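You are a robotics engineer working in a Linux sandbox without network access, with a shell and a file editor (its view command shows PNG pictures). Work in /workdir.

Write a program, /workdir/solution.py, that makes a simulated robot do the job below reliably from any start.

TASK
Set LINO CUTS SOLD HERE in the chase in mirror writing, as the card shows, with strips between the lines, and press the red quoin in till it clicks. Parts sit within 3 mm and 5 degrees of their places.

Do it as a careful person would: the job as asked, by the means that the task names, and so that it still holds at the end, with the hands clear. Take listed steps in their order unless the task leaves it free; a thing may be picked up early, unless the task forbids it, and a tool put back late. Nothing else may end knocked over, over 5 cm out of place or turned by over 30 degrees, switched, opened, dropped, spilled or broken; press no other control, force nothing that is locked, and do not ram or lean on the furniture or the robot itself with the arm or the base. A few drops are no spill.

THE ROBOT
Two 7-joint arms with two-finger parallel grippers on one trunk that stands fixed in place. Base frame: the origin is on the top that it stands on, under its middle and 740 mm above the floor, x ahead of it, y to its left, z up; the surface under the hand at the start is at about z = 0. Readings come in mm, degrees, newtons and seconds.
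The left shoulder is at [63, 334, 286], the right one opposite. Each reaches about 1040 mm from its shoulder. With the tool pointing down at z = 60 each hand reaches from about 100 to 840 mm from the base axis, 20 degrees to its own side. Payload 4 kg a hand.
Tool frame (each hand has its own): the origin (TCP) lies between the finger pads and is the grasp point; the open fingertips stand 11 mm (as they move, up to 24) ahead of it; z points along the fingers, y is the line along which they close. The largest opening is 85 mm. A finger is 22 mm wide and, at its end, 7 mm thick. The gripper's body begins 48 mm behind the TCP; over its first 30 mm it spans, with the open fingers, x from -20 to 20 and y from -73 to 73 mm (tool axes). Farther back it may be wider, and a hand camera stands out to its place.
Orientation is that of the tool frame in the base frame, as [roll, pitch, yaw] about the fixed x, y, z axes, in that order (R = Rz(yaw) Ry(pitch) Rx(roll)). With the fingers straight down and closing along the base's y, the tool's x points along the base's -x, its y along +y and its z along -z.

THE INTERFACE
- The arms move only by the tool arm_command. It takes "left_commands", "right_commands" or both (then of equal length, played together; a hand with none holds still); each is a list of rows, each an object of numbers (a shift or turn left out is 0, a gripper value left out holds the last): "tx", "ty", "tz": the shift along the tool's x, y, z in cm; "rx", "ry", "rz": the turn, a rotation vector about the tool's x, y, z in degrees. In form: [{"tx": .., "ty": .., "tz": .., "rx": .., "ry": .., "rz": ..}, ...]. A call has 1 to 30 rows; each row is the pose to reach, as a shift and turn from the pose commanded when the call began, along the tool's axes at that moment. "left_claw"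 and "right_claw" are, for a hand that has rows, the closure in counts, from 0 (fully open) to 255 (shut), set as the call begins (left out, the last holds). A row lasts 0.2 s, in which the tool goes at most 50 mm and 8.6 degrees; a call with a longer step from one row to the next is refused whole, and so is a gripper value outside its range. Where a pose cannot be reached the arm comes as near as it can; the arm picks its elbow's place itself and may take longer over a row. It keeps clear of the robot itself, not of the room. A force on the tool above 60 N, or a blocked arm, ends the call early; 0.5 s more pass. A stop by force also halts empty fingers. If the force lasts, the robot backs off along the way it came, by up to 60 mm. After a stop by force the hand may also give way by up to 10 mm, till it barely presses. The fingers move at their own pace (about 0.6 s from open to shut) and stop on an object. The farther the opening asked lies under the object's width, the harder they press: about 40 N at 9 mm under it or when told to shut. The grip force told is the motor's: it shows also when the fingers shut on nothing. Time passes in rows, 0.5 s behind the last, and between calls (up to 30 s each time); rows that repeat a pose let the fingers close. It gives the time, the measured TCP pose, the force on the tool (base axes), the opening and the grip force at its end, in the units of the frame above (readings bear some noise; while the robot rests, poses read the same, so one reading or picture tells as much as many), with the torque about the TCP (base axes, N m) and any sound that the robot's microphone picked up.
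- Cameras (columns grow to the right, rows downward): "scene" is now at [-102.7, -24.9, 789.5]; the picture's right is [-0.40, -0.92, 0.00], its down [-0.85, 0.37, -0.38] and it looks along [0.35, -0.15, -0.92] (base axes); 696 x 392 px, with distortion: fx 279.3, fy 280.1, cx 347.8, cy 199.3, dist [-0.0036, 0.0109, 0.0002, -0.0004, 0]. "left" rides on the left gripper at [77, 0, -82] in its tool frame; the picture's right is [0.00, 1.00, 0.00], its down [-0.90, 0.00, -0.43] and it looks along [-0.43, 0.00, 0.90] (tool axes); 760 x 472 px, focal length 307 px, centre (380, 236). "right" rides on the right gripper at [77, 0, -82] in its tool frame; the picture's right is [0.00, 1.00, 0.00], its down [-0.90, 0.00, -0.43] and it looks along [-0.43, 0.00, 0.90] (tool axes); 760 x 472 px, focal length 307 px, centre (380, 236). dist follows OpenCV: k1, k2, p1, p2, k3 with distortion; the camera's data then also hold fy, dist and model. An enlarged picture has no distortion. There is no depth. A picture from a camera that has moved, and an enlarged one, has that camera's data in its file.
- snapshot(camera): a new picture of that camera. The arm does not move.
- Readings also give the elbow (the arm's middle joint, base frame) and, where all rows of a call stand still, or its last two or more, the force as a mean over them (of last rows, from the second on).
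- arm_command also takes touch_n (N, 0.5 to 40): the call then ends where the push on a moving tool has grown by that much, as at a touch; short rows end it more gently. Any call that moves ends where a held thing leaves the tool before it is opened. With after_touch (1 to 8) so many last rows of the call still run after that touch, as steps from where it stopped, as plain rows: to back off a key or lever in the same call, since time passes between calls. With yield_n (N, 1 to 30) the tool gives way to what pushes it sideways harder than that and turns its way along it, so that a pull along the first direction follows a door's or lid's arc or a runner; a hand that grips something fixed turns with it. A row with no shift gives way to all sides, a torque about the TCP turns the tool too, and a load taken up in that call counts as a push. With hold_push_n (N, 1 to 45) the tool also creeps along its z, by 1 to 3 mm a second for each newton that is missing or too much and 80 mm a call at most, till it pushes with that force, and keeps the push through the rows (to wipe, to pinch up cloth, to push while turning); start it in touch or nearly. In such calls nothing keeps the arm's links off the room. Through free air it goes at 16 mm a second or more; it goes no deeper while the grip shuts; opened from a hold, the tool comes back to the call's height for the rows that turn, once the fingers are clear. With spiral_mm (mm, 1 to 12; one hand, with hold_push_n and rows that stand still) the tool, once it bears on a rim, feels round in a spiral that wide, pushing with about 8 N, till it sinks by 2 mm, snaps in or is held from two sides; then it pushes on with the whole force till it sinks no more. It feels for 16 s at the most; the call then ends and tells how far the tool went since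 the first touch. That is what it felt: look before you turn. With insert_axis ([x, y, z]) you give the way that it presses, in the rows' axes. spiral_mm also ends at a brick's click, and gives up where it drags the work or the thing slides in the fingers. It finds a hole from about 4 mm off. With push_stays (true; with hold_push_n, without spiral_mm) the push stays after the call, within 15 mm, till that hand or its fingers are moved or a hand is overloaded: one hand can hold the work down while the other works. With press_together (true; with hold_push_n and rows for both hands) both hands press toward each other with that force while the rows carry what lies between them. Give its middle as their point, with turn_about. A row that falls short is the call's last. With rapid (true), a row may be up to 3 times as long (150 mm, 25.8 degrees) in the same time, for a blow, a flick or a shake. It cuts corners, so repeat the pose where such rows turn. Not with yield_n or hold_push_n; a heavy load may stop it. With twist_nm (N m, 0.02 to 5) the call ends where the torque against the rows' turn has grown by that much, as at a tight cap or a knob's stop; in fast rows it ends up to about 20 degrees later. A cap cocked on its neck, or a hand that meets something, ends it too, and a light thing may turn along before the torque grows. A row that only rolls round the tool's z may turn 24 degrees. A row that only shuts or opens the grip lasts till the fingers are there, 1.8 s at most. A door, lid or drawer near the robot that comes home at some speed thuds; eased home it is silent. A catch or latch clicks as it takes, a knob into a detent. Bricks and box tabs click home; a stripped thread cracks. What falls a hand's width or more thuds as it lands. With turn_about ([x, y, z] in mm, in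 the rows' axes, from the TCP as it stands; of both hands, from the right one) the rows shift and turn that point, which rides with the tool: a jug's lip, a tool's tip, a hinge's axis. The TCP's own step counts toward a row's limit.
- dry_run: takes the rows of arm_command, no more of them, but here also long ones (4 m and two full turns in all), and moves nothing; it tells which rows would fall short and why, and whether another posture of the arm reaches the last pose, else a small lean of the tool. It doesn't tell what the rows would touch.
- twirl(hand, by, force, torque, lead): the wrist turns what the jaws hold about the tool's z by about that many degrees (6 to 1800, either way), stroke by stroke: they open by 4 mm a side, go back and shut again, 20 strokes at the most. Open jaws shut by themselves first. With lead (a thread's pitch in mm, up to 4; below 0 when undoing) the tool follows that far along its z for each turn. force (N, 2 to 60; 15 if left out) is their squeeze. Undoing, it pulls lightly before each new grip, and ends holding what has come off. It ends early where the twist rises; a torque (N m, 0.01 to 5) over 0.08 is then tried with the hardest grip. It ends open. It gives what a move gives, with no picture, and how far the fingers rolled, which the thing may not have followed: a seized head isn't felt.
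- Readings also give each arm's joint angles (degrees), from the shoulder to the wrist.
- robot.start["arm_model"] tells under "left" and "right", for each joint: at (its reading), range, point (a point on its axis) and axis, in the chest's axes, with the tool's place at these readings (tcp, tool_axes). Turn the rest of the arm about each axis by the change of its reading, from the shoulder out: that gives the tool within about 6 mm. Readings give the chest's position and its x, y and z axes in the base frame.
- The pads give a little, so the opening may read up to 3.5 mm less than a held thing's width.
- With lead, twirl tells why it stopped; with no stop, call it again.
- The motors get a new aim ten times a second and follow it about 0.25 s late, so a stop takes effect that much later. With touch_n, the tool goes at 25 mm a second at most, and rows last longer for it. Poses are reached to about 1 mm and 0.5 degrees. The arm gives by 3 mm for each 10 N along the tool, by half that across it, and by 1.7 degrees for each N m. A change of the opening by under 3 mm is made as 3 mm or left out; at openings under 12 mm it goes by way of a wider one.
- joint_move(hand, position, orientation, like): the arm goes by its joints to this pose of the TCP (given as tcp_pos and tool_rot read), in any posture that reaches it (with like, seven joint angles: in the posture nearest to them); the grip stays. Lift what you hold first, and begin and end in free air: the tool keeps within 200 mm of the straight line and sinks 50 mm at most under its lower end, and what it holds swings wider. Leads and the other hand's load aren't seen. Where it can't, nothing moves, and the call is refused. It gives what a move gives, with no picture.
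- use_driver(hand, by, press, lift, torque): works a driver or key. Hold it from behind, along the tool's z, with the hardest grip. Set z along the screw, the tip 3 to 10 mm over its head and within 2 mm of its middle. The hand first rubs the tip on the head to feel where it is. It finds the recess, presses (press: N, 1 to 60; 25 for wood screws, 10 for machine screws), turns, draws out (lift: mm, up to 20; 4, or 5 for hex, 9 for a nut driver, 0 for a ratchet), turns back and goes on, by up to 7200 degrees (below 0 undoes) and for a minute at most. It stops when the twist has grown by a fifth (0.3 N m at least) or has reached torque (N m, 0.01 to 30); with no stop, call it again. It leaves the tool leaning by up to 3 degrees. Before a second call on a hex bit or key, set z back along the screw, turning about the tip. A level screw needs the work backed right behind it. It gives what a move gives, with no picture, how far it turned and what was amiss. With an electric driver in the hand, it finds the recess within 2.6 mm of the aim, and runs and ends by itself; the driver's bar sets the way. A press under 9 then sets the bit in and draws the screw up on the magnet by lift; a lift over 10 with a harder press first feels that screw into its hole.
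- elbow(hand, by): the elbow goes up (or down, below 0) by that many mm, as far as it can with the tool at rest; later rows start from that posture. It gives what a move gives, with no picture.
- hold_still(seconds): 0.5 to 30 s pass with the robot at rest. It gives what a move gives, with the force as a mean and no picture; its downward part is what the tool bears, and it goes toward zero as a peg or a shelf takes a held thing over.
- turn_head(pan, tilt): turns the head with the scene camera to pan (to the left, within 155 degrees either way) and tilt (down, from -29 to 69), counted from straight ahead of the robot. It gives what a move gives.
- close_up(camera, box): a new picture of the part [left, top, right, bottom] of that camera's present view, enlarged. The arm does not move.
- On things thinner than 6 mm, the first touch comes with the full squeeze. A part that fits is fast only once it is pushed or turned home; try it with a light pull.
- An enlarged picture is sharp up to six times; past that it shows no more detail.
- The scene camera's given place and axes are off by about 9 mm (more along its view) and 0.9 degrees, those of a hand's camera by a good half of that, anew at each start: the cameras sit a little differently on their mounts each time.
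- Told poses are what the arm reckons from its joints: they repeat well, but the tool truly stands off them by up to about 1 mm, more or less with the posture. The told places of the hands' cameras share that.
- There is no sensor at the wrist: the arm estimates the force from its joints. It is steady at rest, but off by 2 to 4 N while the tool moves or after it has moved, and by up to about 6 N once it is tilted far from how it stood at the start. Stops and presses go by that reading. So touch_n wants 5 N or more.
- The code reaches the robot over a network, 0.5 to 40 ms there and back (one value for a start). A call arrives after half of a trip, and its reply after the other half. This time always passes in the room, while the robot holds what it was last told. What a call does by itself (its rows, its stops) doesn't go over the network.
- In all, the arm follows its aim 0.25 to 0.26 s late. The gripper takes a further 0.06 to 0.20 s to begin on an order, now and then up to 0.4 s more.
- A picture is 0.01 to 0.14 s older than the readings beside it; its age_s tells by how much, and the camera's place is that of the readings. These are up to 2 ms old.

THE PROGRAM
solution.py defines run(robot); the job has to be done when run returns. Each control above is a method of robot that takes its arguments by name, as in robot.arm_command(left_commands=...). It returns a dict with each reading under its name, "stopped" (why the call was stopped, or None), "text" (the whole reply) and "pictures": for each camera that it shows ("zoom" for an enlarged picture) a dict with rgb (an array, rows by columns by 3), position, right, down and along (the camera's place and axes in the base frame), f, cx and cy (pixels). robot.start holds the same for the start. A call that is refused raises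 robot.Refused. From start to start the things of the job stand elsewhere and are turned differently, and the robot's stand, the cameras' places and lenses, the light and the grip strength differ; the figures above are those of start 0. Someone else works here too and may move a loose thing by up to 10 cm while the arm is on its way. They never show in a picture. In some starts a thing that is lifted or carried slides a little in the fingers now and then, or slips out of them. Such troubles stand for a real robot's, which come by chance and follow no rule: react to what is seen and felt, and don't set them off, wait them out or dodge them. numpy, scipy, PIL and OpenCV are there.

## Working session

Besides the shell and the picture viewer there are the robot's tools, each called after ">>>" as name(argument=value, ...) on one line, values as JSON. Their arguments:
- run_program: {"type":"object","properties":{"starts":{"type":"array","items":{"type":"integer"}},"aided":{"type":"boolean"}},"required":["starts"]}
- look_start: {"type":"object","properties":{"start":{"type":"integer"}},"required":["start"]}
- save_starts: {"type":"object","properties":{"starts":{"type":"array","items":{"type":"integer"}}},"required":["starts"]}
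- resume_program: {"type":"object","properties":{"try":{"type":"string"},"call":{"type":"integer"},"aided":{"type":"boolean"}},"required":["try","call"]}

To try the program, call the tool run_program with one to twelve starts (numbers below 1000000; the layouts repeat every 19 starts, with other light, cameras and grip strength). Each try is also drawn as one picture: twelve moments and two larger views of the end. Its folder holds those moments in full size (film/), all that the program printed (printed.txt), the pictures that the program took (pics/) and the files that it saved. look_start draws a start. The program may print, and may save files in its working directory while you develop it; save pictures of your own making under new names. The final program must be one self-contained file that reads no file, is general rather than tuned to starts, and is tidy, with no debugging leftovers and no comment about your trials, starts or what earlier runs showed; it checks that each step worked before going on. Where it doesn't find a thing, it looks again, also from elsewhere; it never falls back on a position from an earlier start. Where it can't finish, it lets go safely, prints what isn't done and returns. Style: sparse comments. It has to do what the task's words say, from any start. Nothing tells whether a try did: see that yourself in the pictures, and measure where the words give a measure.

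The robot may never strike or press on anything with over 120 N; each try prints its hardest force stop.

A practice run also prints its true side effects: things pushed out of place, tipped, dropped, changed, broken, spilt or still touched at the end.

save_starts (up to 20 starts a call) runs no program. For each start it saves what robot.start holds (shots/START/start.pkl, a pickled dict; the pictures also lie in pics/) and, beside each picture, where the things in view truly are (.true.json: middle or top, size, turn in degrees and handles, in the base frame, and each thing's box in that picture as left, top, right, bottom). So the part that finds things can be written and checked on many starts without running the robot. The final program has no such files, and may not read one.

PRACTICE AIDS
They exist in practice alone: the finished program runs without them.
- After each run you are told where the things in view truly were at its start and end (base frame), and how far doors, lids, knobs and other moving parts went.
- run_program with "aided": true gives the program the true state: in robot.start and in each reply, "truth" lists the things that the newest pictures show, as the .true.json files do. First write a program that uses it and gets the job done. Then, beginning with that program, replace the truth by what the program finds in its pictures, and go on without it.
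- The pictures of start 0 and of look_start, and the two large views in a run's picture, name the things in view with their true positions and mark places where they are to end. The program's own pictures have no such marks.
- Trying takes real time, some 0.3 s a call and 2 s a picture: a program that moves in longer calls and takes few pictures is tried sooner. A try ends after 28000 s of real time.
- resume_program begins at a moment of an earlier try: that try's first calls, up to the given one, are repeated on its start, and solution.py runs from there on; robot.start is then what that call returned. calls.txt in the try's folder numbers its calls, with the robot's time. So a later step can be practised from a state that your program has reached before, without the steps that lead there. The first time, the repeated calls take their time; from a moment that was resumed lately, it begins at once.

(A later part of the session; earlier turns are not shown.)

```bash
cd /workdir; cat dev/src/a_model.py dev/src/b_vision.py
```

```text
"""Sets LINO CUTS SOLD HERE in the chase, strips between the lines, and presses the quoin in.

Lengths are in mm and angles in degrees; poses are 4x4 matrices. A part's frame lies in the
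middle of its underside, with y toward the top of its letter. The chase's y points to its handle.
"""
from collections import Counter
from contextlib import suppress
from functools import lru_cache
from itertools import groupby, product

import cv2
import numpy as np
from scipy.ndimage import gaussian_filter1d, maximum_filter
from scipy.optimize import least_squares
from scipy.spatial.transform import Rotation

LINES = ("LINO", "CUTS", "SOLD", "HERE")
WIDTH = dict(C=25, D=26, E=23, H=28, I=16, L=24, N=32, O=28, R=26, S=22, T=25, U=28)
BODY, FACE, STROKE = 20.0, 23.0, 4.4
SIZE = {letter: (width, 30, BODY) for letter, width in WIDTH.items()}
SIZE.update(strip=(100, 16, 12), quoin=(100, 22, 12))
KNOB, CHAMFER = (44, 12, 30), 2.0
SYMMETRIC = ("H", "I", "N", "O", "S", "strip", "quoin")
OUTER, INNER, RIM, BED = (64.4, 109.6), (50.7, 96.0), 18.0, 6.0
MARK, HANDLE = -74.2, 142.0
BOARDS, LEAN = dict(sheet=(416, 298), card=(200, 328)), 30.0
SHELF_DEPTH, SHELF_HEIGHT = 150.0, 750.0
DOWN = np.diag([-1.0, 1.0, -1.0, 1.0])


class Trouble(Exception):
    """A step did not work, but may when it is tried again."""


class Blocked(Trouble):
    """An arm does not get to where it is sent."""


class Lost(Exception):
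    """The job cannot go on."""


# ---------------------------------------------------------------- geometry

def frame(x=0.0, y=0.0, z=0.0, yaw=0.0, pitch=0.0, roll=0.0):
    pose = np.eye(4)
    pose[:3, :3] = Rotation.from_euler("xyz", [roll, pitch, yaw], degrees=True).as_matrix()
    pose[:3, 3] = x, y, z
    return pose


def twist(vector):
    pose = frame(*vector[:3])
    pose[:3, :3] = Rotation.from_rotvec(vector[3:], degrees=True).as_matrix()
    return pose


def untwist(pose):
    return np.r_[pose[:3, 3], Rotation.from_matrix(pose[:3, :3]).as_rotvec(degrees=True)]


def relative(base, pose):
    return np.linalg.inv(base) @ pose


def apply(pose, points):
    return np.asarray(points, float) @ pose[:3, :3].T + pose[:3, 3]


def yaw_of(pose):
    return np.degrees(np.arctan2(pose[1, 0], pose[0, 0]))


def apart(a, b):
    return np.linalg.norm(a[:2, 3] - b[:2, 3])


def wrap(angle):
    return (angle + 180) % 360 - 180


def unit(vectors):
    return vectors / np.maximum(np.linalg.norm(vectors, axis=-1, keepdims=True), 1e-9)


def ramp(value, low, high):
    return np.clip((value - low) / (high - low), 0, 1)


def box_distance(points, low, high):
    outside = np.maximum(np.asarray(low) - points, points - np.asarray(high))
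    return np.linalg.norm(np.maximum(outside, 0), axis=-1) + np.minimum(outside.max(-1), 0)


def corners(size):
    return np.array(list(product((-0.5, 0.5), (-0.5, 0.5), (0, 1)))) * size


def slant(pose):
    """How far the pose's z axis is from upright."""
    return np.degrees(np.arccos(np.clip(pose[2, 2], -1, 1)))


def fingertip(gap):
    """How far the fingertips stand ahead of the TCP at this opening."""
    return np.sqrt(57.15 ** 2 - (gap / 2 - 4.9) ** 2) - 32.4


# ---------------------------------------------------------------- shapes of the parts

def arc(x, y, rx, ry, start, end):
    angles = np.radians(np.linspace(start, end, 13))
    return list(zip(x + rx * np.cos(angles), y + ry * np.sin(angles)))


def strokes(letter):
    """Middle lines of a letter as it is seen on its block, that is mirrored."""
    a, h, top = WIDTH[letter] / 2 - 4.7, 10.3, 12.5
    side = a + STROKE / 2
    stem, left = [(a, -top), (a, top)], [(-a, -top), (-a, top)]
    hook = [(-6.75, 6.7)] + arc(0, 5.15, a, 5.15, 135, -90)
    bow = [(-8.4, 5.6)] + arc(0, 2.5, a, a, 130, 0)
    return {
        "C": [bow + [(x, -y) for x, y in bow[::-1]]],
        "D": [stem, [(a, h)] + arc(0, 2, a, a, 90, 180) + arc(0, -2, a, a, 180, 270) + [(a, -h)]],
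        "E": [stem, [(a, h), (-side, h)], [(a, 0), (-6.3, 0)], [(a, -h), (-side, -h)]],
        "H": [stem, left, [(-a, 0), (a, 0)]],
        "I": [[(0, -top), (0, top)]],
        "L": [stem, [(a, -h), (-side, -h)]],
        "N": [stem, left, [(-a, -10.5), (a, 10.5)]],
        "O": [arc(0, 1, a, a, 0, 180) + arc(0, -1, a, a, 180, 360) + [(a, 1)]],
        "R": [stem, [(a, h)] + arc(-2.3, 4.7, 5.6, 5.6, 90, 270) + [(a, -0.9)], [(0, -0.9), (-8.8, -11.3)]],
        "S": [hook + [(-x, -y) for x, y in hook[-2::-1]]],
        "T": [[(-side, h), (side, h)], [(0, h), (0, -top)]],
        "U": [[(-a, top)] + arc(0, -1, a, a, 180, 360) + [(a, top)]],
    }[letter]


@lru_cache(None)
def glyph(letter):
    """The letter as a picture of 0.1 mm a pixel; rows run along y and the middle is at 200."""
    picture = np.zeros((401, 401), np.uint8)
    y, x = (np.mgrid[:401, :401] - 200) / 10
    for line in strokes(letter):
        line = np.array(line)
        for start, end in zip(line, line[1:]):
            u, v = unit(end - start)
            along = (x - start[0]) * u + (y - start[1]) * v
            across = (x - start[0]) * v - (y - start[1]) * u
            picture[(along >= 0) & (along <= np.linalg.norm(end - start)) & (abs(across) <= STROKE / 2)] = 1
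        for joint in line[1:-1]:
            picture[np.hypot(x - joint[0], y - joint[1]) <= STROKE / 2] = 1
    return picture.astype(np.float32)


def colour_of(kind):
    return "wood" if kind in WIDTH else kind


def height_of(kind):
    return FACE if kind in WIDTH else KNOB[2] if kind == "quoin" else SIZE[kind][2]


def stance(kind, pitch=0, roll=0):
    """The pose of a part that is turned so and lies on the origin."""
    turn = frame(pitch=pitch, roll=roll)
    points = apply(turn, corners((*SIZE[kind][:2], height_of(kind))))
    return frame(*-points.mean(0)[:2], -points[:, 2].min()) @ turn


def stances(kind):
    """All the ways in which a part can lie."""
    turns = [(0, 0), (0, 90)] + [(90, 0), (0, 180)] * (kind in WIDTH) + [(0, -90), (-90, 0)] * (kind not in SYMMETRIC)
    return [stance(kind, *turn) for turn in turns]


class Part:
    def __init__(self, kind, pose):
        self.kind, self.pose = kind, pose

    def middle(self):
        return apply(self.pose, (0, 0, SIZE[self.kind][2] / 2))

    def turns_needed(self):
        return round(slant(self.pose) / 90)

    def stands_on_table(self):
        return not self.turns_needed() and self.pose[2, 3] < 1

    def solids(self):
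        return [SIZE[self.kind], KNOB] if self.kind == "quoin" else [(*SIZE[self.kind][:2], height_of(self.kind))]

    def distance(self, point):
        local = apply(np.linalg.inv(self.pose), point)
        return min(box_distance(local, corners(size)[0], corners(size)[-1]) for size in self.solids())


def sample(picture, pixels):
    maps = np.asarray(pixels, np.float32).reshape(-1, pixels.shape[-2], 2)
    values = cv2.remap(picture, maps, None, cv2.INTER_LINEAR, borderMode=cv2.BORDER_REPLICATE)
    return values.reshape(pixels.shape[:-1] + picture.shape[2:])


# Mixes of red, green and blue that rise across an edge, going outward.
INTO_WOOD, OFF_WOOD, OFF_RED = (1, -0.2, -0.8), (-1, 0.8, 0.2), (-1, 1.2, 0)
INTO_GREEN, LIGHTER, DARKER = (-0.5, 1, -0.5), (0.33, 0.33, 0.33), (-0.33, -0.33, -0.33)


def edge(points, normals, near, far, mix):
    """Rows of x, y, the normal, the edge's height on a side facing the camera or away, and the mix."""
    return np.c_[points, normals, np.tile([near, far, *mix], (len(points), 1))]


def rectangle(half_x, half_y, step):
    points, normals = [], []
    for sign in (-1, 1):
        for x in np.linspace(1.5 - half_x, half_x - 1.5, max(8, int(2 * half_x / step))):
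            points.append((x, sign * half_y)), normals.append((0, sign))
        for y in np.linspace(1.5 - half_y, half_y - 1.5, max(8, int(2 * half_y / step))):
            points.append((sign * half_x, y)), normals.append((sign, 0))
    return np.array(points), np.array(normals, float)


@lru_cache(None)
def letter_edges(letter):
    soft = cv2.GaussianBlur(glyph(letter), (0, 0), 3)
    contours = cv2.findContours((soft > 0.5).astype(np.uint8), cv2.RETR_LIST, cv2.CHAIN_APPROX_NONE)[0]
    pixels = np.vstack([contour[::8, 0] for contour in contours])
    column, row = pixels.T
    slope = np.stack([part[row, column] for part in np.gradient(soft)[::-1]], axis=1)
    steep = np.linalg.norm(slope, axis=1)
    points = (pixels - unit(slope) * ((soft[row, column] - 0.5) / steep)[:, None] - 200) / 10
    return edge(points, -unit(slope), BODY, FACE, INTO_WOOD)[steep > 0.93 * np.median(steep)]


@lru_cache(None)
def part_edges(kind):
    x, y, z = SIZE[kind]
    if kind in WIDTH:
        return np.vstack([letter_edges(kind), edge(*rectangle(x / 2, y / 2, 1.5), 0, z, OFF_WOOD)])
    points, normals = rectangle(x / 2, y / 2, 1.5)
    keep = (abs(points[:, 0]) > 30) | (kind == "strip")
    return edge(points[keep], normals[keep], CHAMFER * (kind == "quoin"), z, OFF_RED)


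def chase_edges(filled_to=INNER[1]):
    """The top edges of the rim; its foot is lost in shadow."""
    points, normals = rectangle(*OUTER, 2.5)
    free = (normals[:, 1] < 1) | (abs(points[:, 0]) > 40)
    points, normals = points[free], normals[free]
    outer = [edge(points, normals, RIM, np.nan, DARKER), edge(points, normals, np.nan, RIM, INTO_GREEN)]
    points, normals = rectangle(*INNER, 2.5)
    free = (points[:, 1] < filled_to - 25) | (filled_to >= INNER[1])
    return np.vstack(outer + [edge(points[free], normals[free], np.nan, RIM, LIGHTER)])


def on_board(across, up):
    across, up = np.broadcast_arrays(across, up)
    return np.stack([across, up * np.sin(np.radians(LEAN)), 3 + up * np.cos(np.radians(LEAN))], axis=-1)


# ---------------------------------------------------------------- vision

def white_balance(rgb):
    """Gains that bring the green table to a standard colour; None if too little of it shows."""
    pixels = cv2.blur(rgb, (3, 3))[::3, ::3].reshape(-1, 3).astype(np.float32)
    red, green, blue = pixels.T
    table = (green > 1.05 * red) & (green > 1.06 * blue) & (green > 30)
    if table.mean() < 0.08:
        return None
    return (np.array([135, 160, 128]) / np.median(pixels[table], axis=0)).astype(np.float32)


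def colours(rgb):
    """Soft masks of the colours that matter."""
    red, green, blue = np.moveaxis(rgb + 4, -1, 0)
    a, b = np.log(red / green), np.log(blue / green)
    table = np.minimum(ramp(-a, 0.05, 0.11), ramp(-b, 0.06, 0.14))
    warm, hue = ramp(a - b, 0.22, 0.4) * (1 - table), (green - blue) / np.maximum(red - blue, 1)
    grey, yellow, crimson = 1 - table - warm, ramp(hue, 0.42, 0.5), ramp(-hue, -0.24, -0.16)
    return dict(table=table, wood=warm * yellow, strip=warm * (1 - yellow - crimson), quoin=warm * crimson, grey=grey,
                dark=grey * ramp(-green, -175, -145), paper=grey * ramp(green, 105, 145), bright=(red - 0.6 * blue) / 160)


class View:
    """A picture with its camera, corrected by `fix` in the camera's own axes."""

    def __init__(self, picture, fix, gains):
        self.rgb = picture["rgb"].astype(np.float32) * gains
        self.told = frame(*picture["position"])
        self.told[:3, :3] = np.column_stack([picture[axis] for axis in ("right", "down", "along")])
        self.pose = self.told @ twist(fix)
        self.focal = np.array([picture["f"], picture.get("fy", picture["f"])])
        self.centre = np.array([picture["cx"], picture["cy"]]) - 0.5
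        self.radial = picture.get("dist", (0, 0))[:2]
        self.clear = np.zeros(self.rgb.shape[:2], np.float32)
        self.clear[2:-2, 2:-2] = 1

    def project(self, points, pose=None):
        pose = self.pose if pose is None else pose
        local = (points - pose[:3, 3]) @ pose[:3, :3]
        flat = local[..., :2] / np.maximum(local[..., 2:], 1)
        squared = np.minimum((flat ** 2).sum(-1, keepdims=True), 3)
        flat = flat * (1 + self.radial[0] * squared + self.radial[1] * squared ** 2)
        return np.clip(flat * self.focal + self.centre, -9000, 9000)

    def hide(self, points):
        cv2.fillConvexPoly(self.clear, cv2.convexHull(self.project(points).astype(np.int32)), 0)

    def hide_fingers(self, tool, gap):
        tip = fingertip(gap)
        profile = [(11, 0, tip), (11, 8, tip), (9, 16, tip - 12), (12, 0, tip - 38), (9, 22, tip - 36)]
        links = [(18, 12 - gap / 2, -55), (14, 38 - gap / 12, -55), (16, 0, tip - 40), (14, 26, tip - 36)]
        for side, shape in product((-1, 1), (profile, links)):
            self.hide(apply(tool, [(s * x, side * (gap / 2 + y), z) for x, y, z in shape for s in (-1, 1)]))

    def shows(self, points):
        return sample(self.clear, self.project(np.atleast_2d(points))) > 0.99

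    def grain(self, point):
        """Millimetres to a pixel at this point."""
        return max((point - self.pose[:3, 3]) @ self.pose[:3, 2], 1) / self.focal[0]

    def from_above(self, centre, cells, step):
        """Colour masks of the level plane through `centre`; rows run along y, columns along x."""
        ticks = [np.arange(-n, n + 1) * step for n in np.broadcast_to(cells, 2)]
        x, y = np.meshgrid(*ticks)
        points = np.dstack([x, y, 0 * x]) + centre
        pixels = self.project(points)
        soft = cv2.GaussianBlur(self.rgb, (0, 0), float(np.clip(0.35 * step / self.grain(centre), 0.5, 4)))
        seen = sample(self.clear, pixels)
        masks = {name: mask * seen for name, mask in colours(sample(soft, pixels)).items()}
        return dict(masks, seen=seen, points=points)

    def edge_points(self, edges, pose, reach):
        """Looks for the model's edges within `reach`: model points, their pixels, normals, share found."""
        normals = np.c_[edges[:, 2:4], np.zeros(len(edges))]
        eye = relative(pose, self.pose)[:2, 3]
        facing = ((eye - edges[:, :2]) * edges[:, 2:4]).sum(1) > 0
        model = np.c_[edges[:, :2], np.where(facing, edges[:, 4], edges[:, 5])]
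        usable = np.isfinite(model[:, 2])
        model, normals, mix = model[usable], normals[usable], edges[usable, 6:]
        pixels = self.project(apply(pose, model))
        tangent = unit(self.project(apply(pose, model + np.cross(normals, [0, 0, 1]))) - pixels)
        across = tangent[:, ::-1] * [1, -1]
        scale = ((self.project(apply(pose, model + normals)) - pixels) * across).sum(1)
        across, span = across * np.sign(scale)[:, None], np.maximum(abs(scale) * reach, 1.5)
        steps = np.arange(-2 * int(span.max(initial=0).clip(0, 60)) - 10, 0) / 2
        steps = np.r_[steps, 0, -steps[::-1]]
        line = pixels[:, None] + steps[:, None] * across[:, None]
        within = abs(steps) <= span[:, None]
        visible = ((sample(self.clear, line) > 0.99) | ~within).all(1)
        profile = sum(sample(self.rgb, line + k * tangent[:, None]) for k in (-1.5, -0.5, 0.5, 1.5)) / 4
        slope = gaussian_filter1d(np.einsum("nsc,nc->ns", profile, mix), 2.2, axis=1, order=1)
        best, rows = np.where(within, slope, -np.inf).argmax(1), np.arange(len(model))
        before, peak, after = (slope[rows, np.clip(best + k, 0, len(steps) - 1)] for k in (-1, 0, 1))
< truncated lines 357-371 >
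...or):
                return ((self.project(apply(pose @ twist(vector), model)) - pixels) * across).sum(1)

            for spread in np.maximum(np.array([1, 0.5, 0.25, 0.1]) * reach / grain, 2 * noise):
                errors = misfit(change)
                jacobian = np.column_stack([(misfit(change + 0.01 * axis) - errors) / 0.01 for axis in np.eye(6)])
                weights = 0.1 / noise ** 2 / (1 + (errors / spread) ** 2) ** 2
                stiffness = 1 / np.maximum(freedom, 1e-5) ** 2
                normal = jacobian.T @ (weights[:, None] * jacobian) + np.diag(stiffness)
                change = change - np.linalg.solve(normal, jacobian.T @ (weights * errors) + stiffness * change)
        agree = (abs(misfit(change)) < max(0.9, 0.45 / grain)).sum()
        return pose @ twist(change), agree / max(visible.sum(), 0.4 * len(visible))


def stencil(kind, x, y):
    """What the colour masks should show over a thing: (mask's name, values, where they count)."""
    def within(half_x, half_y):
        return np.minimum(ramp(half_x - abs(x), -1, 1), ramp(half_y - abs(y), -1, 1))

    if kind == "chase":
        around, whole = within(OUTER[0] + 20, OUTER[1] + 20), within(*OUTER)
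        return [("table", 1 - whole, around), ("dark", whole, around - within(*INNER)),
                ("quoin", within(*INNER) * (y < MARK), whole)]
    half_x, half_y = SIZE[kind][0] / 2, SIZE[kind][1] / 2
    if kind in WIDTH:
        ink = sample(cv2.GaussianBlur(glyph(kind), (0, 0), 8), np.dstack([x, y]) * 10 + 200)
        return [("bright", 1 - ink, within(half_x - 0.5, half_y - 0.5)), ("grey", ink, np.hypot(x, y) < 20)]
    knob = within(KNOB[0] / 2 + 8, 30) * (kind == "quoin")
    return [(kind, within(half_x + 2, half_y + 2), within(half_x + 14, half_y + 14) * (1 - knob))]


@lru_cache(None)
def templates(kinds, cells, step):
    x, y = np.meshgrid(*[np.arange(-cells, cells + 1) * step] * 2)
    labels = [(kind, yaw) for kind in kinds for yaw in range(0, 180 if kind in SYMMETRIC else 360, 5)]
    layers = {}
    for kind, yaw in labels:
        c, s = np.cos(np.radians(yaw)), np.sin(np.radians(yaw))
        for name, values, weight in stencil(kind, c * x + s * y, c * y - s * x):
            weight = weight.ravel() / weight.sum()
            values = values.ravel() - values.ravel() @ weight
            layers.setdefault(name, []).append((weight * values / np.sqrt(weight @ values ** 2), weight))
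    return labels, {name: np.array(pairs, np.float32).transpose(1, 2, 0).copy() for name, pairs in layers.items()}


def match(view, kinds, centre, half, slack, step):
    """The kind and pose that correlate best with the picture near `centre`, and how well."""
    cells, shifts = round(half / step), round(slack / step)
    labels, layers = templates(kinds, cells, step)
    masks, score = view.from_above(centre, cells + shifts, step), 0
    for name, (values, weight) in layers.items():
        windows = np.lib.stride_tricks.sliding_window_view(masks[name], (2 * cells + 1,) * 2)
        windows = windows.reshape((2 * shifts + 1) ** 2, -1).astype(np.float32)
        variance = windows ** 2 @ weight - (windows @ weight) ** 2
        score = score + windows @ values / np.sqrt(variance + 2e-3) / len(layers)
    place, best = np.unravel_index(score.argmax(), score.shape)
    row, column = divmod(place, 2 * shifts + 1)
    kind, yaw = labels[best]
    return kind, frame(centre[0] + (column - shifts) * step, centre[1] + (row - shifts) * step, 0, yaw), score.max()


def on_chase(chase, points):
    return (abs(apply(np.linalg.inv(chase), points)[..., :2]) < OUTER).all(-1)


def spots(view, window, chase):
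    """Places amid the table's green, or on the chase, that have the colour of a block, a strip or the quoin."""
    low, high = window
    masks = view.from_above(np.r_[(low + high) / 2, 12], np.ceil((high - low) / 6).astype(int), 3.0)
    table = cv2.blur(masks["table"], (31, 31)) / np.maximum(cv2.blur(masks["seen"], (31, 31)), 0.2)
    table[on_chase(chase, masks["points"])] = 1
    found = []
    for name, least, spacing in (("wood", 0.2, 11), ("strip", 0.25, 21), ("quoin", 0.25, 21)):
        density = cv2.GaussianBlur(masks[name], (0, 0), 3)
        peaks = (density == maximum_filter(density, spacing)) & (density > least) & (table > 0.25)
        found += [(name, point) for point in masks["points"][peaks]]
    return found


def identify(view, name, point):
    """The part that stands upright on the table at a spot, or None."""
    if name == "wood":
        kind, pose, score = match(view, tuple(WIDTH), np.r_[point[:2], 21.5], 21, 13.5, 1.5)
        reaches = (2.5, 1.5, 1)
    else:
        kind, pose, score = match(view, (name,), np.r_[point[:2], 7], 66, 48, 3.0)
        reaches = (7, 4, 2, 1.2)
    if score < 0.55:
        return None
    fits = [view.fit(part_edges(kind), pose @ frame(yaw=yaw), reaches) for yaw in (range(0, 180, 30) if kind == "O" else [0])]
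    pose, share = max(fits, key=lambda fit: fit[1])
    x, y, z = SIZE[kind]
    whole = view.shows(apply(pose, [(i * x / 2, j * y / 3, z) for i, j in product((-1, 1), repeat=2)]))
    if share < 0.55 or whole.sum() < 3:
        return None
    return Part(kind, pose)


def silhouette(kind, pose, eye, centre, cells, step):
    """A part as it shows on the level plane through `centre`: its body as 1, its letter or knob as 2."""
    def pixels(points):
        rays = apply(pose, points) - eye
        flat = eye + rays * (centre[2] - eye[2]) / rays[:, 2:]
        return np.round(16 * ((flat - centre)[:, :2] / step + cells)).astype(np.int32)

    picture = np.zeros((2 * cells + 1,) * 2, np.uint8)
    body = cv2.convexHull(pixels(corners(SIZE[kind])))
    cv2.fillConvexPoly(picture, body, 1, shift=4)
    if kind == "quoin":
        cv2.fillConvexPoly(picture, cv2.convexHull(pixels(np.maximum(corners(KNOB), (-99, -99, SIZE[kind][2])))), 2, shift=4)
    if kind in WIDTH:
        lines = [pixels(np.c_[line, [(BODY + FACE) / 2] * len(line)]) for line in strokes(kind)]
        cv2.polylines(picture, lines, False, 2, round(3 / step), shift=4)
    if apply(np.linalg.inv(pose), eye)[2] < SIZE[kind][2]:
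        cv2.fillConvexPoly(picture, body, 1, shift=4)
    return picture


def cover(view, kind, poses, slack, step):
    """Of these poses, shifted by up to `slack`, the one that explains most of the colours: that area, its share, the pose."""
    centre = Part(kind, poses[0]).middle()
    cells, shifts = round((36 if kind in WIDTH else 70) / step), round(slack / step)
    masks = view.from_above(centre, cells + shifts, step)
    evidence = [(2 * masks[name] - masks["seen"]).astype(np.float32) for name in (colour_of(kind), "grey")]
    results = []
    for pose in poses:
        picture = silhouette(kind, pose, view.pose[:3, 3], centre, cells, step)
        score = sum(cv2.matchTemplate(layer, np.float32(picture == value), cv2.TM_CCORR) for value, layer in enumerate(evidence, 1))
        row, column = np.array(np.unravel_index(score.argmax(), score.shape)) - shifts
        results.append((score.max() * step ** 2, score.max() / max(np.count_nonzero(picture), 1), frame(column * step, row * step) @ pose))
    return max(results, key=lambda result: result[0])


def cover_near(view, part, slack):
    pivot = frame(*part.middle())
    return cover(view, part.kind, [pivot @ frame(yaw=yaw) @ relative(pivot, part.pose) for yaw in range(-12, 13, 2)], slack, 1.0)


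def best_lying(view, kinds, point, floors):
    """Like cover, over these kinds in every stance and on every floor; the kind is told last."""
    results, eye = [], view.pose[:3, 3]
    for kind, floor in product(kinds, floors):
        place = point + (eye - point) * (floor + 12 - point[2]) / (eye[2] - point[2])
        for lying in stances(kind):
            poses = [frame(*place[:2], floor, yaw) @ lying for yaw in range(0, 360, 10)]
            rough = cover(view, kind, poses, 16 if kind in WIDTH else 48, 2.0)[2]
            results.append((*cover_near(view, Part(kind, rough), 4), kind))
    return max(results, key=lambda result: result[0])


def find_again(view, part, floors):
    """Brings a part's pose up to date; whether the view shows it near where it was."""
    if not part.stands_on_table():
        same, other = cover_near(view, part, 14), best_lying(view, [part.kind], part.middle(), floors)
        _, share, pose = other[:3] if other[0] > 1.04 * same[0] else same
        part.pose = pose if share > 0.4 else part.pose
        return share > 0.4
    seen = identify(view, colour_of(part.kind), part.pose[:3, 3])
    if seen is None:
        pose, share = view.fit(part_edges(part.kind), part.pose, (2.5, 1.5, 1))
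        seen = Part(part.kind if share > 0.7 else None, pose)
    if seen.kind == part.kind:
        turned = part.kind in SYMMETRIC and abs(yaw_of(relative(part.pose, seen.pose))) > 90
        part.pose = seen.pose @ frame(yaw=180 * turned)
    return seen.kind == part.kind


def sits_at(view, kind, place):
    """Whether the view shows such a part seated at this place in the chase."""
    edges = letter_edges(kind) if kind in WIDTH else part_edges(kind)
    fits = [view.fit(edges, place @ frame(y=-back), (3, 2, 1.2), (5, 5, 0, 0, 0, 5)) for back in (0, 4)]
    pose, share = max(fits, key=lambda fit: fit[1])
    x, y, _, _, _, yaw = abs(untwist(relative(place, pose)))
    return share > 0.5 and (x < 2.6 or kind not in WIDTH) and y < 2.4 and yaw < 4.5


def find_chase(view, near=None, filled_to=INNER[1]):
    """The chase's pose, sought near a place or else at every red spot; None if it does not show."""
    if near is None:
        masks = view.from_above(np.array([450.0, 0, 6]), (130, 170), 5.0)
        density = cv2.GaussianBlur(masks["quoin"], (0, 0), 3) * cv2.blur(masks["dark"], (15, 15))
        places = masks["points"][(density == maximum_filter(density, 25)) & (density > 0.04)]
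    else:
        places = [near[:3, 3]]
    matches = [match(view, ("chase",), np.r_[place[:2], 12], 150, 126, 6.0) for place in places]
    _, pose, score = max(matches, key=lambda found: found[2], default=(None, None, 0))
    if score < 0.5:
        return None
    pose, share = view.fit(chase_edges(filled_to), pose, (9, 5, 3, 1.5))
    return pose if share > 0.45 else None


def find_boards(view):
    """Poses of the two leaning boards, from the edge where paper meets table."""
    masks = colours(cv2.GaussianBlur(view.rgb, (0, 0), 0.8))
    above = view.from_above(np.array([500.0, 0, 3]), (160, 200), 5.0)
    foot = (cv2.blur(above["paper"], (5, 5)) > 0.25) & (cv2.blur(above["table"], (5, 5)) > 0.25)
    places = above["points"][::2, ::2][foot[::2, ::2]] * [1, 1, 0]
    boards = {}
    for name, (width, height) in BOARDS.items():
        across, up = np.linspace(9 - width / 2, width / 2 - 9, 14), np.linspace(10, 0.6 * height, 7)
        sides = np.array([[-1], [1]])
        tests = [("paper", 1, on_board(across, 6)), ("table", 1, on_board(across, 0) - [0, 12, 3]),
                 ("paper", 1, on_board(sides * (width / 2 - 7), up)),
                 ("paper", -1, on_board(sides * (width / 2 + 9), up)),
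                 ("quoin", 1 if name == "card" else -1, on_board(np.linspace(-45, 45, 6), 40))]

        def score(origins, yaw):
            turn = frame(yaw=yaw)
            return sum(sign * sample(masks[colour], view.project(origins[:, None] + apply(turn, points.reshape(-1, 3)))
                                     ).mean(1) for colour, sign, points in tests)

        origins, yaws, best = places, np.arange(0, 360, 4), 0
        for _ in range(2 if len(places) else 0):
            scores = np.array([score(origins, yaw) for yaw in yaws])
            i, j = np.unravel_index(scores.argmax(), scores.shape)
            pose, best = frame(*origins[j], yaws[i]), scores.max()
            origins = origins[j] + [(x, y, 0) for x, y in product(range(-14, 15, 2), repeat=2)]
            yaws = yaws[i] + np.arange(-5, 5.1, 0.5)
        if best > (2.6 if name == "card" else 2.0):
            boards[name] = pose
    return boards


def table_map(view):
    """Where the table's bare top shows, and the points of that map."""
    masks = view.from_above(np.array([400.0, 0, 0]), (200, 240), 5.0)
    bare = cv2.morphologyEx((masks["table"] > 0.4).astype(np.uint8), cv2.MORPH_OPEN, np.ones((5, 5), np.uint8))
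    count, labels, stats, _ = cv2.connectedComponentsWithStats(bare)
    large = [label for label in range(1, count) if stats[label, cv2.CC_STAT_AREA] > 800]
    return np.isin(labels, large).astype(np.uint8), masks["points"]


def table_outline(view):
    bare, points = table_map(view)
    return cv2.approxPolyDP(cv2.convexHull(points[bare > 0][:, :2].astype(np.float32)), 7, True)[:, 0]


def find_wall(view, boards):
    """The wall stands at the table's edge behind the boards; its frame's y points into it."""
    outline = table_outline(view)
    sides = np.roll(outline, -1, axis=0) - outline
    beyond = outline + sides / 2 + 25 * unit(sides)[:, ::-1] * [1, -1]
    lengths = np.linalg.norm(sides, axis=1) * view.shows(np.c_[beyond, np.zeros(len(beyond))])
    yaws = yaw_of(next(iter(boards.values()))) + np.arange(-35, 35, 0.5)
    off = wrap(4 * (np.degrees(np.arctan2(sides[:, 1], sides[:, 0])) - yaws[:, None])) / 4
    turn = frame(yaw=yaws[(np.exp(-(off / 2.5) ** 2) @ lengths).argmax()])
    tops = [apply(pose, on_board(np.array([-0.5, 0.5]) * BOARDS[name][0], BOARDS[name][1]))[:, :2]
            for name, pose in boards.items()]
    return turn @ frame(y=(np.vstack([outline] + tops) @ turn[:2, 1]).max())


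def calibrate(views, seen, known=None):
    """The camera's correction, the chase's pose and the misfit, from views and the chase as each shows it."""
    edges, chase = chase_edges(), seen[0] if known is None else known
    unknown, spread = np.zeros(9), np.r_[[4] * 3, [0.7] * 3, [50 if known is None else 1e-3] * 3]

    def chase_at(values):
        return chase @ frame(values[6], values[7], 0, values[8])

    poses = [view.fit(edges, pose, (4, 3, 1.5), (50, 50, 5, 1, 1, 30))[0] for view, pose in zip(views, seen)]
    for reach in (2, 2, 1.2):
        found = [view.edge_points(edges, pose, reach)[:3] for view, pose in zip(views, poses)]

        def misfit(values):
            errors = [((view.project(apply(chase_at(values), model), view.told @ twist(values[:6])) - pixels)
                       * across).sum(1) * view.grain(chase[:3, 3]) for view, (model, pixels, across) in zip(views, found)]
            return np.concatenate(errors)

        def cost(values):
            errors = misfit(values)
            return np.r_[errors / np.sqrt(1 + abs(errors) / 0.3), values / spread]

        unknown = least_squares(cost, unknown, x_scale=spread).x
        for view in views:
            view.pose = view.told @ twist(unknown[:6])
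        poses = [view.fit(edges, chase_at(unknown), (3, 1.5))[0] for view in views]
    return unknown[:6], chase_at(unknown), np.percentile(abs(misfit(unknown)), 75)
```

```bash
cd /workdir; sed -n 92,122p dev/src/b_vision.py; cat dev/src/c_room.py dev/src/d_arm.py
```

```text
        within = abs(steps) <= span[:, None]
        visible = ((sample(self.clear, line) > 0.99) | ~within).all(1)
        profile = sum(sample(self.rgb, line + k * tangent[:, None]) for k in (-1.5, -0.5, 0.5, 1.5)) / 4
        slope = gaussian_filter1d(np.einsum("nsc,nc->ns", profile, mix), 2.2, axis=1, order=1)
        best, rows = np.where(within, slope, -np.inf).argmax(1), np.arange(len(model))
        before, peak, after = (slope[rows, np.clip(best + k, 0, len(steps) - 1)] for k in (-1, 0, 1))
        found = visible & (peak >= before) & (peak >= after) & (peak > 0.7)
        offset = steps[best] + 0.25 * (before - after) / np.minimum(before - 2 * peak + after, -1e-6)
        return model[found], (pixels + offset[:, None] * across)[found], across[found], visible

    def fit(self, edges, pose, reaches, freedom=(50, 50, 0, 0, 0, 30)):
        """Moves the pose so that the edges lie on the picture's; gives it and the share that agree."""
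        freedom, change = np.array(freedom, float), np.zeros(6)
        grain = self.grain(pose[:3, 3])
        noise = max(0.35, 0.08 / grain)
        for reach in reaches:
            model, pixels, across, visible = self.edge_points(edges, pose @ twist(change), reach)
            if len(model) < 15:
                return pose, 0.0

            def misfit(vector):
                return ((self.project(apply(pose @ twist(vector), model)) - pixels) * across).sum(1)

            for spread in np.maximum(np.array([1, 0.5, 0.25, 0.1]) * reach / grain, 2 * noise):
                errors = misfit(change)
                jacobian = np.column_stack([(misfit(change + 0.01 * axis) - errors) / 0.01 for axis in np.eye(6)])
                weights = 0.1 / noise ** 2 / (1 + (errors / spread) ** 2) ** 2
                stiffness = 1 / np.maximum(freedom, 1e-5) ** 2
                normal = jacobian.T @ (weights[:, None] * jacobian) + np.diag(stiffness)
                change = change - np.linalg.solve(normal, jacobian.T @ (weights * errors) + stiffness * change)
        agree = (abs(misfit(change)) < max(0.9, 0.45 / grain)).sum()


# ---------------------------------------------------------------- reach and room

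SHOULDER = dict(left=np.array([60, 330, 285.8]), right=np.array([60, -330, 285.8]))
UPPER, FORE, WRIST, LIMITS = 420.8, 314.4, 309.5, 8
CAMERA, GAZE = np.array([77.0, 0, -82]), np.array([-0.31, 0, 0.95])


def state_of(pose):
    """Place, yaw and lean of a tool pose: the numbers in which ways are planned."""
    lean = unit(np.cross([0, 0, -1], pose[:3, 2])) * np.degrees(np.arccos(np.clip(-pose[2, 2], -1, 1)))
    return np.r_[pose[:3, 3], yaw_of(twist(np.r_[0, 0, 0, -lean]) @ pose @ DOWN), lean[:2]]


def poses_of(states):
    poses = np.tile(np.eye(4), (len(states), 1, 1))
    lean = Rotation.from_rotvec(states[:, [4, 5, 3]] * [1, 1, 0], degrees=True)
    poses[:, :3, :3] = (lean * Rotation.from_rotvec(states[:, 3:4] * [0, 0, 1], degrees=True)).as_matrix()
    poses[:, :3, 3] = states[:, :3]
    return poses @ DOWN


def between(start, end, step, turn=7.5):
    """Tool poses from one state to another, gentle at both ends."""
    change = end - start
    count = max(np.linalg.norm(change[:3]) / step, (abs(change[3]) + np.linalg.norm(change[4:])) / turn)
    ticks = np.arange(int(np.ceil(count + 1)))
    shares = np.cumsum(np.minimum(1, np.minimum(ticks + 1, ticks[::-1] + 1) / 2))
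    return poses_of(start + change * (shares / shares[-1])[:, None])


def posture(side, poses):
    """With the elbow up: the elbow's places, the arm's bearings, the last joint, and how far each limit is."""
    reach = poses[:, :3, 3] - WRIST * poses[:, :3, 2] - SHOULDER[side]
    length = np.linalg.norm(reach, axis=1)
    bearing = np.arctan2(reach[:, 1], reach[:, 0])
    lift = np.arccos(reach[:, 2] / length) - np.arccos(
        np.clip((UPPER ** 2 + length ** 2 - FORE ** 2) / (2 * UPPER * length), -1, 1))
    bend = np.arccos(np.clip((length ** 2 - UPPER ** 2 - FORE ** 2) / (2 * UPPER * FORE), -1, 1))
    elbow = SHOULDER[side] + UPPER * Rotation.from_euler("ZY", np.c_[bearing, lift]).apply([0, 0, 1])
    forearm = Rotation.from_euler("ZY", np.c_[bearing, lift + bend]).as_matrix()
    wrist = forearm.transpose(0, 2, 1) @ poses[:, :3, :3] * [-1, -1, 1]
    roll, pitch, last, bearing = np.degrees([np.arctan2(wrist[:, 1, 2], wrist[:, 0, 2]), np.arccos(wrist[:, 2, 2].clip(-1, 1)),
                                             np.arctan2(wrist[:, 2, 1], -wrist[:, 2, 0]), bearing])
    angles = np.c_[pitch - 10, 110 - pitch, 110 - abs(roll), 165 - abs(last), 150 - abs(bearing)]
    return elbow, bearing, last, np.c_[length - 251, 727 - length, np.hypot(*reach.T[:2]) - 200, 3 * angles]


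def hand_shape(gap):
    """The hand as balls in the tool's frame: rows of x, y, z and radius."""
    half, tip = gap / 2, fingertip(gap)
    finger = [(x, half + y, tip - z, 0) for x in (-11, 0, 11) for y, z in ((0, 0), (7, 0), (14, 13), (14, 25))]
    one_side = np.array(finger + [(0, half + 12, tip - 42, 17), (0, 30 + half / 2, -48, 24), (85, 42, -95, 24)])
    middle = [(85, 0, -95, 24), (50, 0, -125, 35), (0, 0, -68, 32)] + [(0, 0, -z, 47) for z in range(115, 320, 48)]
    return np.vstack([one_side, one_side * [1, -1, 1, 1], middle])


def arm_shape(side, poses, elbows, hand):
    """Middles and radii of the balls that make up the arm at each pose."""
    wrists = poses[:, :3, 3] - WRIST * poses[:, :3, 2]
    links = [elbows + share * (end - elbows) for end, shares in ((wrists, (0, 0.25, 0.5, 0.75)), (SHOULDER[side], (0.2, 0.4, 0.6)))
             for share in shares]
    middles = hand[:, :3] @ poses[:, :3, :3].transpose(0, 2, 1) + poses[:, None, :3, 3]
    return np.concatenate([middles, np.stack(links, axis=1)], axis=1), np.r_[hand[:, 3], [58] * len(links)]


def box(pose, low, high, margin):
    return np.linalg.inv(pose), low, high, margin


class Room:
    """What is known of the things on and around the table."""

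    def __init__(self):
        self.chase = self.wall = self.outline = None
        self.boards, self.loose, self.done, self.doubt = {}, [], [], 35.0

    def set_parts(self):
        return [Part(slot.kind, self.chase @ slot.pose) for slot in self.done]

    def parts(self):
        return self.loose + self.set_parts()

    def off_wall(self, point):
        return -relative(self.wall, frame(*point))[1, 3]

    def floors(self, point):
        """Heights on which a part may lie at this point."""
        return (BED, RIM, BED + FACE) if on_chase(self.chase, point) else (0,)

    def filled_to(self):
        return min([slot.y - SIZE[slot.kind][1] / 2 for slot in self.done], default=INNER[1])

    def boxes(self, beside=None):
        """Obstacles, leaving out the part or the chase that the hand is to work at."""
        found = [box(frame(), (-120, -40, 0), (50, 40, 900), 15)]
        found += [box(frame(*place[:2]), (-42, -42, 0), (42, 42, 330), 18) for place in SHOULDER.values()]
        # Higher up the wall gets more room, as the elbow's way is not known closely; then comes the shelf.
        found += [box(self.wall, (-3000, -depth, height), (3000, 1000, 3000), 12)
                  for depth, height in ((self.doubt, -1000), (65, 480), (SHELF_DEPTH, SHELF_HEIGHT))]
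        for name, pose in self.boards.items():
            width, height = BOARDS[name]
            found += [box(pose @ frame(roll=-LEAN), (-width / 2, 0, 0), (width / 2, 130, height + 5), self.doubt)]
        parts = [part for part in self.loose if part is not beside]
        if beside is not self.chase:
            parts += self.set_parts()
            found += [box(self.chase, (-OUTER[0], -OUTER[1], 0), (*OUTER, BED), 1.5),
                      box(self.chase, (-38, OUTER[1], 0), (38, HANDLE, RIM), 2.5)]
            for pose in (self.chase, self.chase @ frame(yaw=180)):
                found += [box(pose, (INNER[0], -OUTER[1], 0), (*OUTER, RIM), 2),
                          box(pose, (-OUTER[0], INNER[1], 0), (*OUTER, RIM), 2)]
        return found + [box(part.pose, *corners(size)[[0, -1]], 2.5) for part in parts for size in part.solids()]


def clearances(side, poses, hand, obstacles):
    """For each pose, how far it keeps from each limit of the arm and each obstacle; below 0 is too near."""
    poses = np.asarray(poses)
    elbows, _, _, limits = posture(side, poses)
    middles, radii = arm_shape(side, poses, elbows, hand)
    gaps = [(box_distance(apply(inverse, middles), low, high) - radii).min(1) - margin
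            for inverse, low, high, margin in obstacles]
    return np.c_[limits, np.array(gaps).T, (middles[..., 2] - 1.2 * radii).min(1) - 1]


# ---------------------------------------------------------------- arms

class Camera:
    def __init__(self, robot, name, arm=None):
        self.robot, self.name, self.arm = robot, name, arm
        self.fix, self.gains, self.wide, self.mount = np.zeros(6), None, None, None

    def view(self, reply, name):
        picture, gains = reply["pictures"][name], 1 if self.gains is None else self.gains
        if not self.arm:
            return View(picture, self.fix, gains)
        view = View(dict(picture, position=apply(self.arm.tool, CAMERA)), self.fix, gains)
        view.hide_fingers(self.arm.tool, self.arm.gap)
        return view

    def carrier(self):
        return self.arm.tool if self.arm else frame()

    def look(self):
        reply = self.robot.snapshot(camera=self.name)
        gains = white_balance(reply["pictures"][self.name]["rgb"])
        self.gains = self.gains if gains is None else gains
        self.wide = self.view(reply, self.name)
        self.mount = relative(self.carrier(), self.wide.told)
        return self.wide

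    def enlarge(self, point, zoom):
        """A close-up of what lies around a point."""
        size = np.array(self.wide.rgb.shape[1::-1])
        half = size / np.clip(zoom, 1, 6) / 2
        middle = np.clip(self.wide.project(point, self.carrier() @ self.mount @ twist(self.fix)), half, size - half)
        bounds = [int(round(value)) for value in np.r_[middle - half, middle + half]]
        return self.view(self.robot.close_up(camera=self.name, box=bounds), "zoom")


class Arm:
    def __init__(self, robot, side, room):
        self.robot, self.side, self.room = robot, side, room
        self.camera = Camera(robot, side, self)
        self.other = self.held = self.seen = None
        self.parked, self.calibrated, self.width, self.sounds, self.trail = False, False, 0.0, [], []
        self.read(robot.start)
        self.aim, self.at_rest = self.tool, self.bulk()

    def read(self, reply):
        def reading(name):
            return np.array(reply[f"{self.side}_{name}"], float)

        self.tool = frame(*reading("tcp_pos"), *reading("tool_rot")[::-1])
        self.gap, self.force, self.elbow = float(reading("finger_gap")), reading("contact_force"), reading("elbow")
        self.joints = reading("joint angles")
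        self.last_joint = self.joints[6] * (1 if self.side == "left" else -1)

    def rows(self, poses):
        return [dict(zip(("tx", "ty", "tz", "rx", "ry", "rz"), (untwist(relative(self.aim, pose)) / [10, 10, 10, 1, 1, 1]).tolist()))
                for pose in poses]

    def follow(self, poses, opening=None, **options):
        """Moves through the poses, a row each; the reply, whose 'stopped' tells of a touch."""
        if opening is not None:
            options[f"{self.side}_claw"] = int(round(np.interp(opening, (0, 11.2, 22, 32, 52, 85.2), (255, 220, 190, 160, 100, 0))))
        self.parked = False
        for batch in np.array_split(np.array(poses), (len(poses) + 20) // 21):
            reply = self.robot.arm_command(**{f"{self.side}_commands": self.rows(batch)}, **options)
            self.read(reply)
            self.sounds.append(str(reply.get("heard")))
            if self.held and self.gap < self.width - 4:
                kind, self.held, self.aim = self.held.kind, None, self.tool
                raise Trouble(f"the {kind} slipped out of the fingers")
            lag = untwist(relative(batch[-1], self.tool))
            if reply["stopped"] or "hold_push_n" in options or np.linalg.norm(lag[:3]) > 6 or np.linalg.norm(lag[3:]) > 3:
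                self.aim = self.tool
                return dict(reply, stopped=reply["stopped"] or "hold_push_n" not in options and "fell short")
            # The commanded pose is never told, so it is tracked and drawn toward the readings in free air.
            self.aim = batch[-1] @ twist(lag * (0 if "touch_n" in options else 0.25))
        return reply

    def line(self, goals, step, start=None):
        """Poses along straight lines through the goals."""
        poses, state = [], state_of(self.aim if start is None else start)
        for goal in goals:
            end = state_of(goal)
            end[3] = state[3] + wrap(end[3] - state[3])
            poses, state = poses + list(between(state, end, step, min(7.5, step))), end
        return poses

    def grip(self, opening):
        self.follow([self.aim] * 3, opening)
        self.width = self.gap

    def tips_at(self, point):
        """The pose, turned as now, that has the lowest corner of the shut fingertips at the point's height."""
        shift = point - apply(self.aim, (0, 0, fingertip(0))) + (0, 0, 11 * abs(self.aim[2, 0]))
        return frame(*shift) @ self.aim

    def heard_click(self):
        return any(word in sound for sound in self.sounds for word in ("snap", "click"))

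    def let_go(self, wider):
        self.held = None
        self.grip(self.gap + wider)

    def rise(self, height=55.0, opening=None):
        """Lifts the hand straight up until the fingers and what they hold are this high."""
        lowest = apply(self.aim, self.shape()[self.shape()[:, 3] == 0, :3])[:, 2].min()
        if lowest < height - 1:
            self.follow(self.line([frame(z=height - lowest) @ self.aim], 12), opening)

    def see_held(self):
        """Measures how the part sits in the fingers: once it is gripped, and then how far it has slid down."""
        held, edges = self.held, part_edges(self.held.kind)
        view = self.camera.enlarge(apply(self.tool @ held.pose, (0, 0, 8)), 3.5 if held.kind in WIDTH else 1.6)
        if self.seen is None:
            pose, share = view.fit(edges, self.tool @ held.pose, (3, 2, 1, 0.6), (5, 5, 0, 0, 0, 5))
        else:
            fits = [view.fit(edges, frame(z=-slide) @ view.pose @ self.seen, (0.7, 0.6), (0.05, 0.2, 1, 0, 0.3, 0.3))
                    for slide in range(8)]
            pose, share = fits[np.argmax([share - 0.01 * slide for slide, (_, share) in enumerate(fits)])]
        if share < 0.55:
            raise Trouble(f"the {held.kind} does not sit well in the fingers")
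        self.seen, held.pose = relative(view.pose, pose), relative(self.tool, pose)

    def shape(self, opening=None):
        hand, held = hand_shape(self.gap if opening is None else opening), self.held
        if held:
            points = np.vstack([corners(SIZE[held.kind]) * (share, 1, 1) for share in (1, 0.35)])
            hand = np.vstack([hand, np.c_[apply(held.pose, points), np.zeros(len(points))]])
        return hand

    def bulk(self):
        """The arm as it stands, as obstacles for the other one."""
        middles, radii = arm_shape(self.side, self.tool[None], self.elbow[None], self.shape())
        return [box(frame(*middle), 0, 0, radius + 25) for middle, radius in zip(middles[0], radii) if radius > 30]

    def obstacles(self, beside=None):
        return self.room.boxes(beside) + self.other.at_rest

    def room_at(self, poses, hand=None, beside=None):
        """For each pose, the least distance from the arm's limits and the least from any obstacle."""
        gaps = clearances(self.side, poses, self.shape() if hand is None else hand, self.obstacles(beside))
        return gaps[:, :LIMITS].min(1), gaps[:, LIMITS:].min(1)

    def detours(self, start, end):
        """Stops to try on a way: round the shoulder, back the way the hand came, and then at random."""
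        hub = SHOULDER[self.side][:2] @ (1, 1j)
        ends = np.array([start[:2], end[:2]]) @ (1, 1j) - hub
        middle = hub + abs(ends).mean() * np.exp(1j * np.angle(ends).mean())
        yield np.r_[middle.real, middle.imag, (start + end)[2:] / 2]
        yield from (start + shift for shift in self.trail)
        random = np.random.default_rng(0)
        for spread in np.linspace(0.2, 2, 500):
            offset = spread * random.normal(size=6) * [90, 90, 60 * spread, 35, 10, 10]
            offset[2] = abs(offset[2])
            yield start + random.uniform(-0.2, 1.2, 3).clip(0, 1)[[0, 0, 0, 1, 2, 2]] * (end - start) + offset

    def route(self, goal, opening=None):
        """The states at the corners of a free way to the goal; None if there is none."""
        start, end = state_of(self.aim), state_of(goal)
        _, bearings, lasts, _ = posture(self.side, np.array([self.aim, goal]))
        turn = bearings[1] - bearings[0] - lasts[1] + self.last_joint + wrap(lasts[0] - self.last_joint)
        end[3] = start[3] + turn + wrap(end[3] - start[3] - turn)
        hand, obstacles = self.shape(max(self.gap, opening or 0)), self.obstacles()
        allowed = np.minimum(clearances(self.side, [self.aim, goal], hand, obstacles).min(0), 0) - 1

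        def free(poses):
            return (clearances(self.side, poses, hand, obstacles) >= allowed).all()

        def extend(ways, stop):
            nearest = sorted(ways[1:], key=lambda way: np.linalg.norm(way[-1] - stop))[:2]
            return next((way + [stop] for way in ways[:1] + nearest if free(between(way[-1], stop, 35))), None)

        if free(between(start, end, 35)):
            return [start, end]
        trees = [[start]], [[end]]
        for stop in self.detours(start, end):
            if free(poses_of(stop[None])):
                ways = [extend(tree, stop) for tree in trees]
                if all(ways):
                    return ways[0] + ways[1][-2::-1]
                for tree, way in zip(trees, ways):
                    tree += [way] if way else []
        return None

    def travel(self, goal, opening=None):
        stops = self.route(goal, opening)
        if stops is None:
            raise Blocked(f"the {self.side} hand finds no free way")
        self.trail = [stop - stops[-1] for stop in stops[-2::-1]]
        poses = np.vstack([between(a, b, 35) for a, b in zip(stops, stops[1:])] + [[goal]])
        # The elbow wanders as the hand moves, so it is put back up: the more often, the nearer the wall.
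        rows = int(np.interp(self.room.off_wall(SHOULDER[self.side]), (150, 350, 550), (3, 6, 20)))
        for batch in np.array_split(poses, (len(poses) + rows - 1) // rows):
            self.raise_elbow(30 + 2 * rows)
            stopped = self.follow(batch, opening)["stopped"]
            if stopped:
                raise Blocked(f"the {self.side} hand was stopped on its way: {stopped}")
        self.raise_elbow(30 + 2 * rows)

    def raise_elbow(self, leeway):
        if np.linalg.norm(posture(self.side, self.tool[None])[0][0] - self.elbow) > leeway:
            self.read(self.robot.elbow(hand=self.side, by=300))
        swing, lift, spin = self.joints[:3]
        # An upright upper arm may have spun about itself, which would later run it into its stop.
        if abs(spin) > 80 and abs(lift) < 30 and self.tool[2, 3] > 130:
            angles = Rotation.from_matrix(self.aim[:3, :3]).as_euler("xyz", degrees=True)
            like = [swing - spin, lift * np.cos(np.radians(spin)), 0, *self.joints[3:]]
            with suppress(self.robot.Refused):
                self.read(self.robot.joint_move(hand=self.side, position=self.aim[:3, 3].tolist(),
                                                orientation=angles.tolist(), like=[float(angle) for angle in like]))

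    def get_clear(self):
        """Shifts the hand, without turning it, the shortest way to where the whole arm has room."""
        shifts = np.array(sorted(product(range(-180, 181, 30), repeat=3), key=np.linalg.norm))
        ways = state_of(self.aim) + np.c_[shifts, 0 * shifts][:, None] * np.linspace(0, 1, 5)[:, None]
        gaps = clearances(self.side, poses_of(ways.reshape(-1, 6)), self.shape(), self.obstacles())
        lack = np.minimum(gaps.reshape(len(shifts), 5, -1), 0)
        steady = (np.diff(lack, axis=1) > -0.5).all((1, 2))
        best = np.where(steady, lack[:, -1].sum(1), -np.inf).argmax()
        if best and self.follow(between(ways[best, 0], ways[best, -1], 20))["stopped"]:
            raise Blocked(f"the {self.side} arm is hemmed in")

    def travel_to_best(self, goals, costs, opening=None):
        """Goes to the cheapest of the goals that it can get to; whether there was one."""
        reach, room = self.room_at(goals, self.shape(opening))
        costs = np.asarray(costs) + 30 * ramp(-reach, -40, 0) + 30 * ramp(-room, -20, 0)
        for index in [index for index in np.argsort(costs) if min(reach[index], room[index]) > 0][:5]:
            try:
                self.travel(goals[index], opening)
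                return True
            except Blocked:
                self.rise()
        return False

    def face(self, point, distance, yaw=None):
        """Brings the hand's camera to look down at a point."""
        goals, costs = [], []
        yaw = state_of(self.aim)[3] if yaw is None else yaw
        for turn, pitch, more in product(range(-180, 180, 15), (15, 0, -15, -30, 30), (0, 60, 140)):
            pose = frame(yaw=yaw + turn, pitch=pitch) @ DOWN
            pose[:3, 3] = point - apply(pose, CAMERA + GAZE * (distance + more))
            if pose[2, 3] > 80:
                goals.append(pose)
                costs.append(0.6 * abs(turn) + abs(pitch - 10) + more / 3)
        return self.travel_to_best(goals, costs, 85)

    def park(self):
        """Raises the hand and swings it out of the way of the other arm and of the scene camera."""
        if self.parked:
            return
        self.rise()
        outward = 1 if self.side == "left" else -1
        goals, costs = [], []
        perches = ((400, 380, 0), (290, 400, 0), (290, 470, 0), (750, 470, -40), (880, 470, -60))
        for bearing, turn, (radius, height, pitch) in product(range(75, -40, -5), (0, -90, 90, 180), perches):
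            swing = frame(*SHOULDER[self.side][:2], height, outward * bearing)
            goals.append(swing @ frame(x=radius, pitch=pitch) @ frame(yaw=180 + turn) @ DOWN)
            spin = abs(wrap(state_of(goals[-1])[3] - state_of(self.aim)[3]))
            costs.append(-3 * bearing + (height + abs(radius - 400) / 2 + spin) / 10)
        if not self.travel_to_best(goals, costs):
            raise Blocked(f"the {self.side} arm cannot get out of the way")
        self.parked, self.at_rest = True, self.bulk()
```

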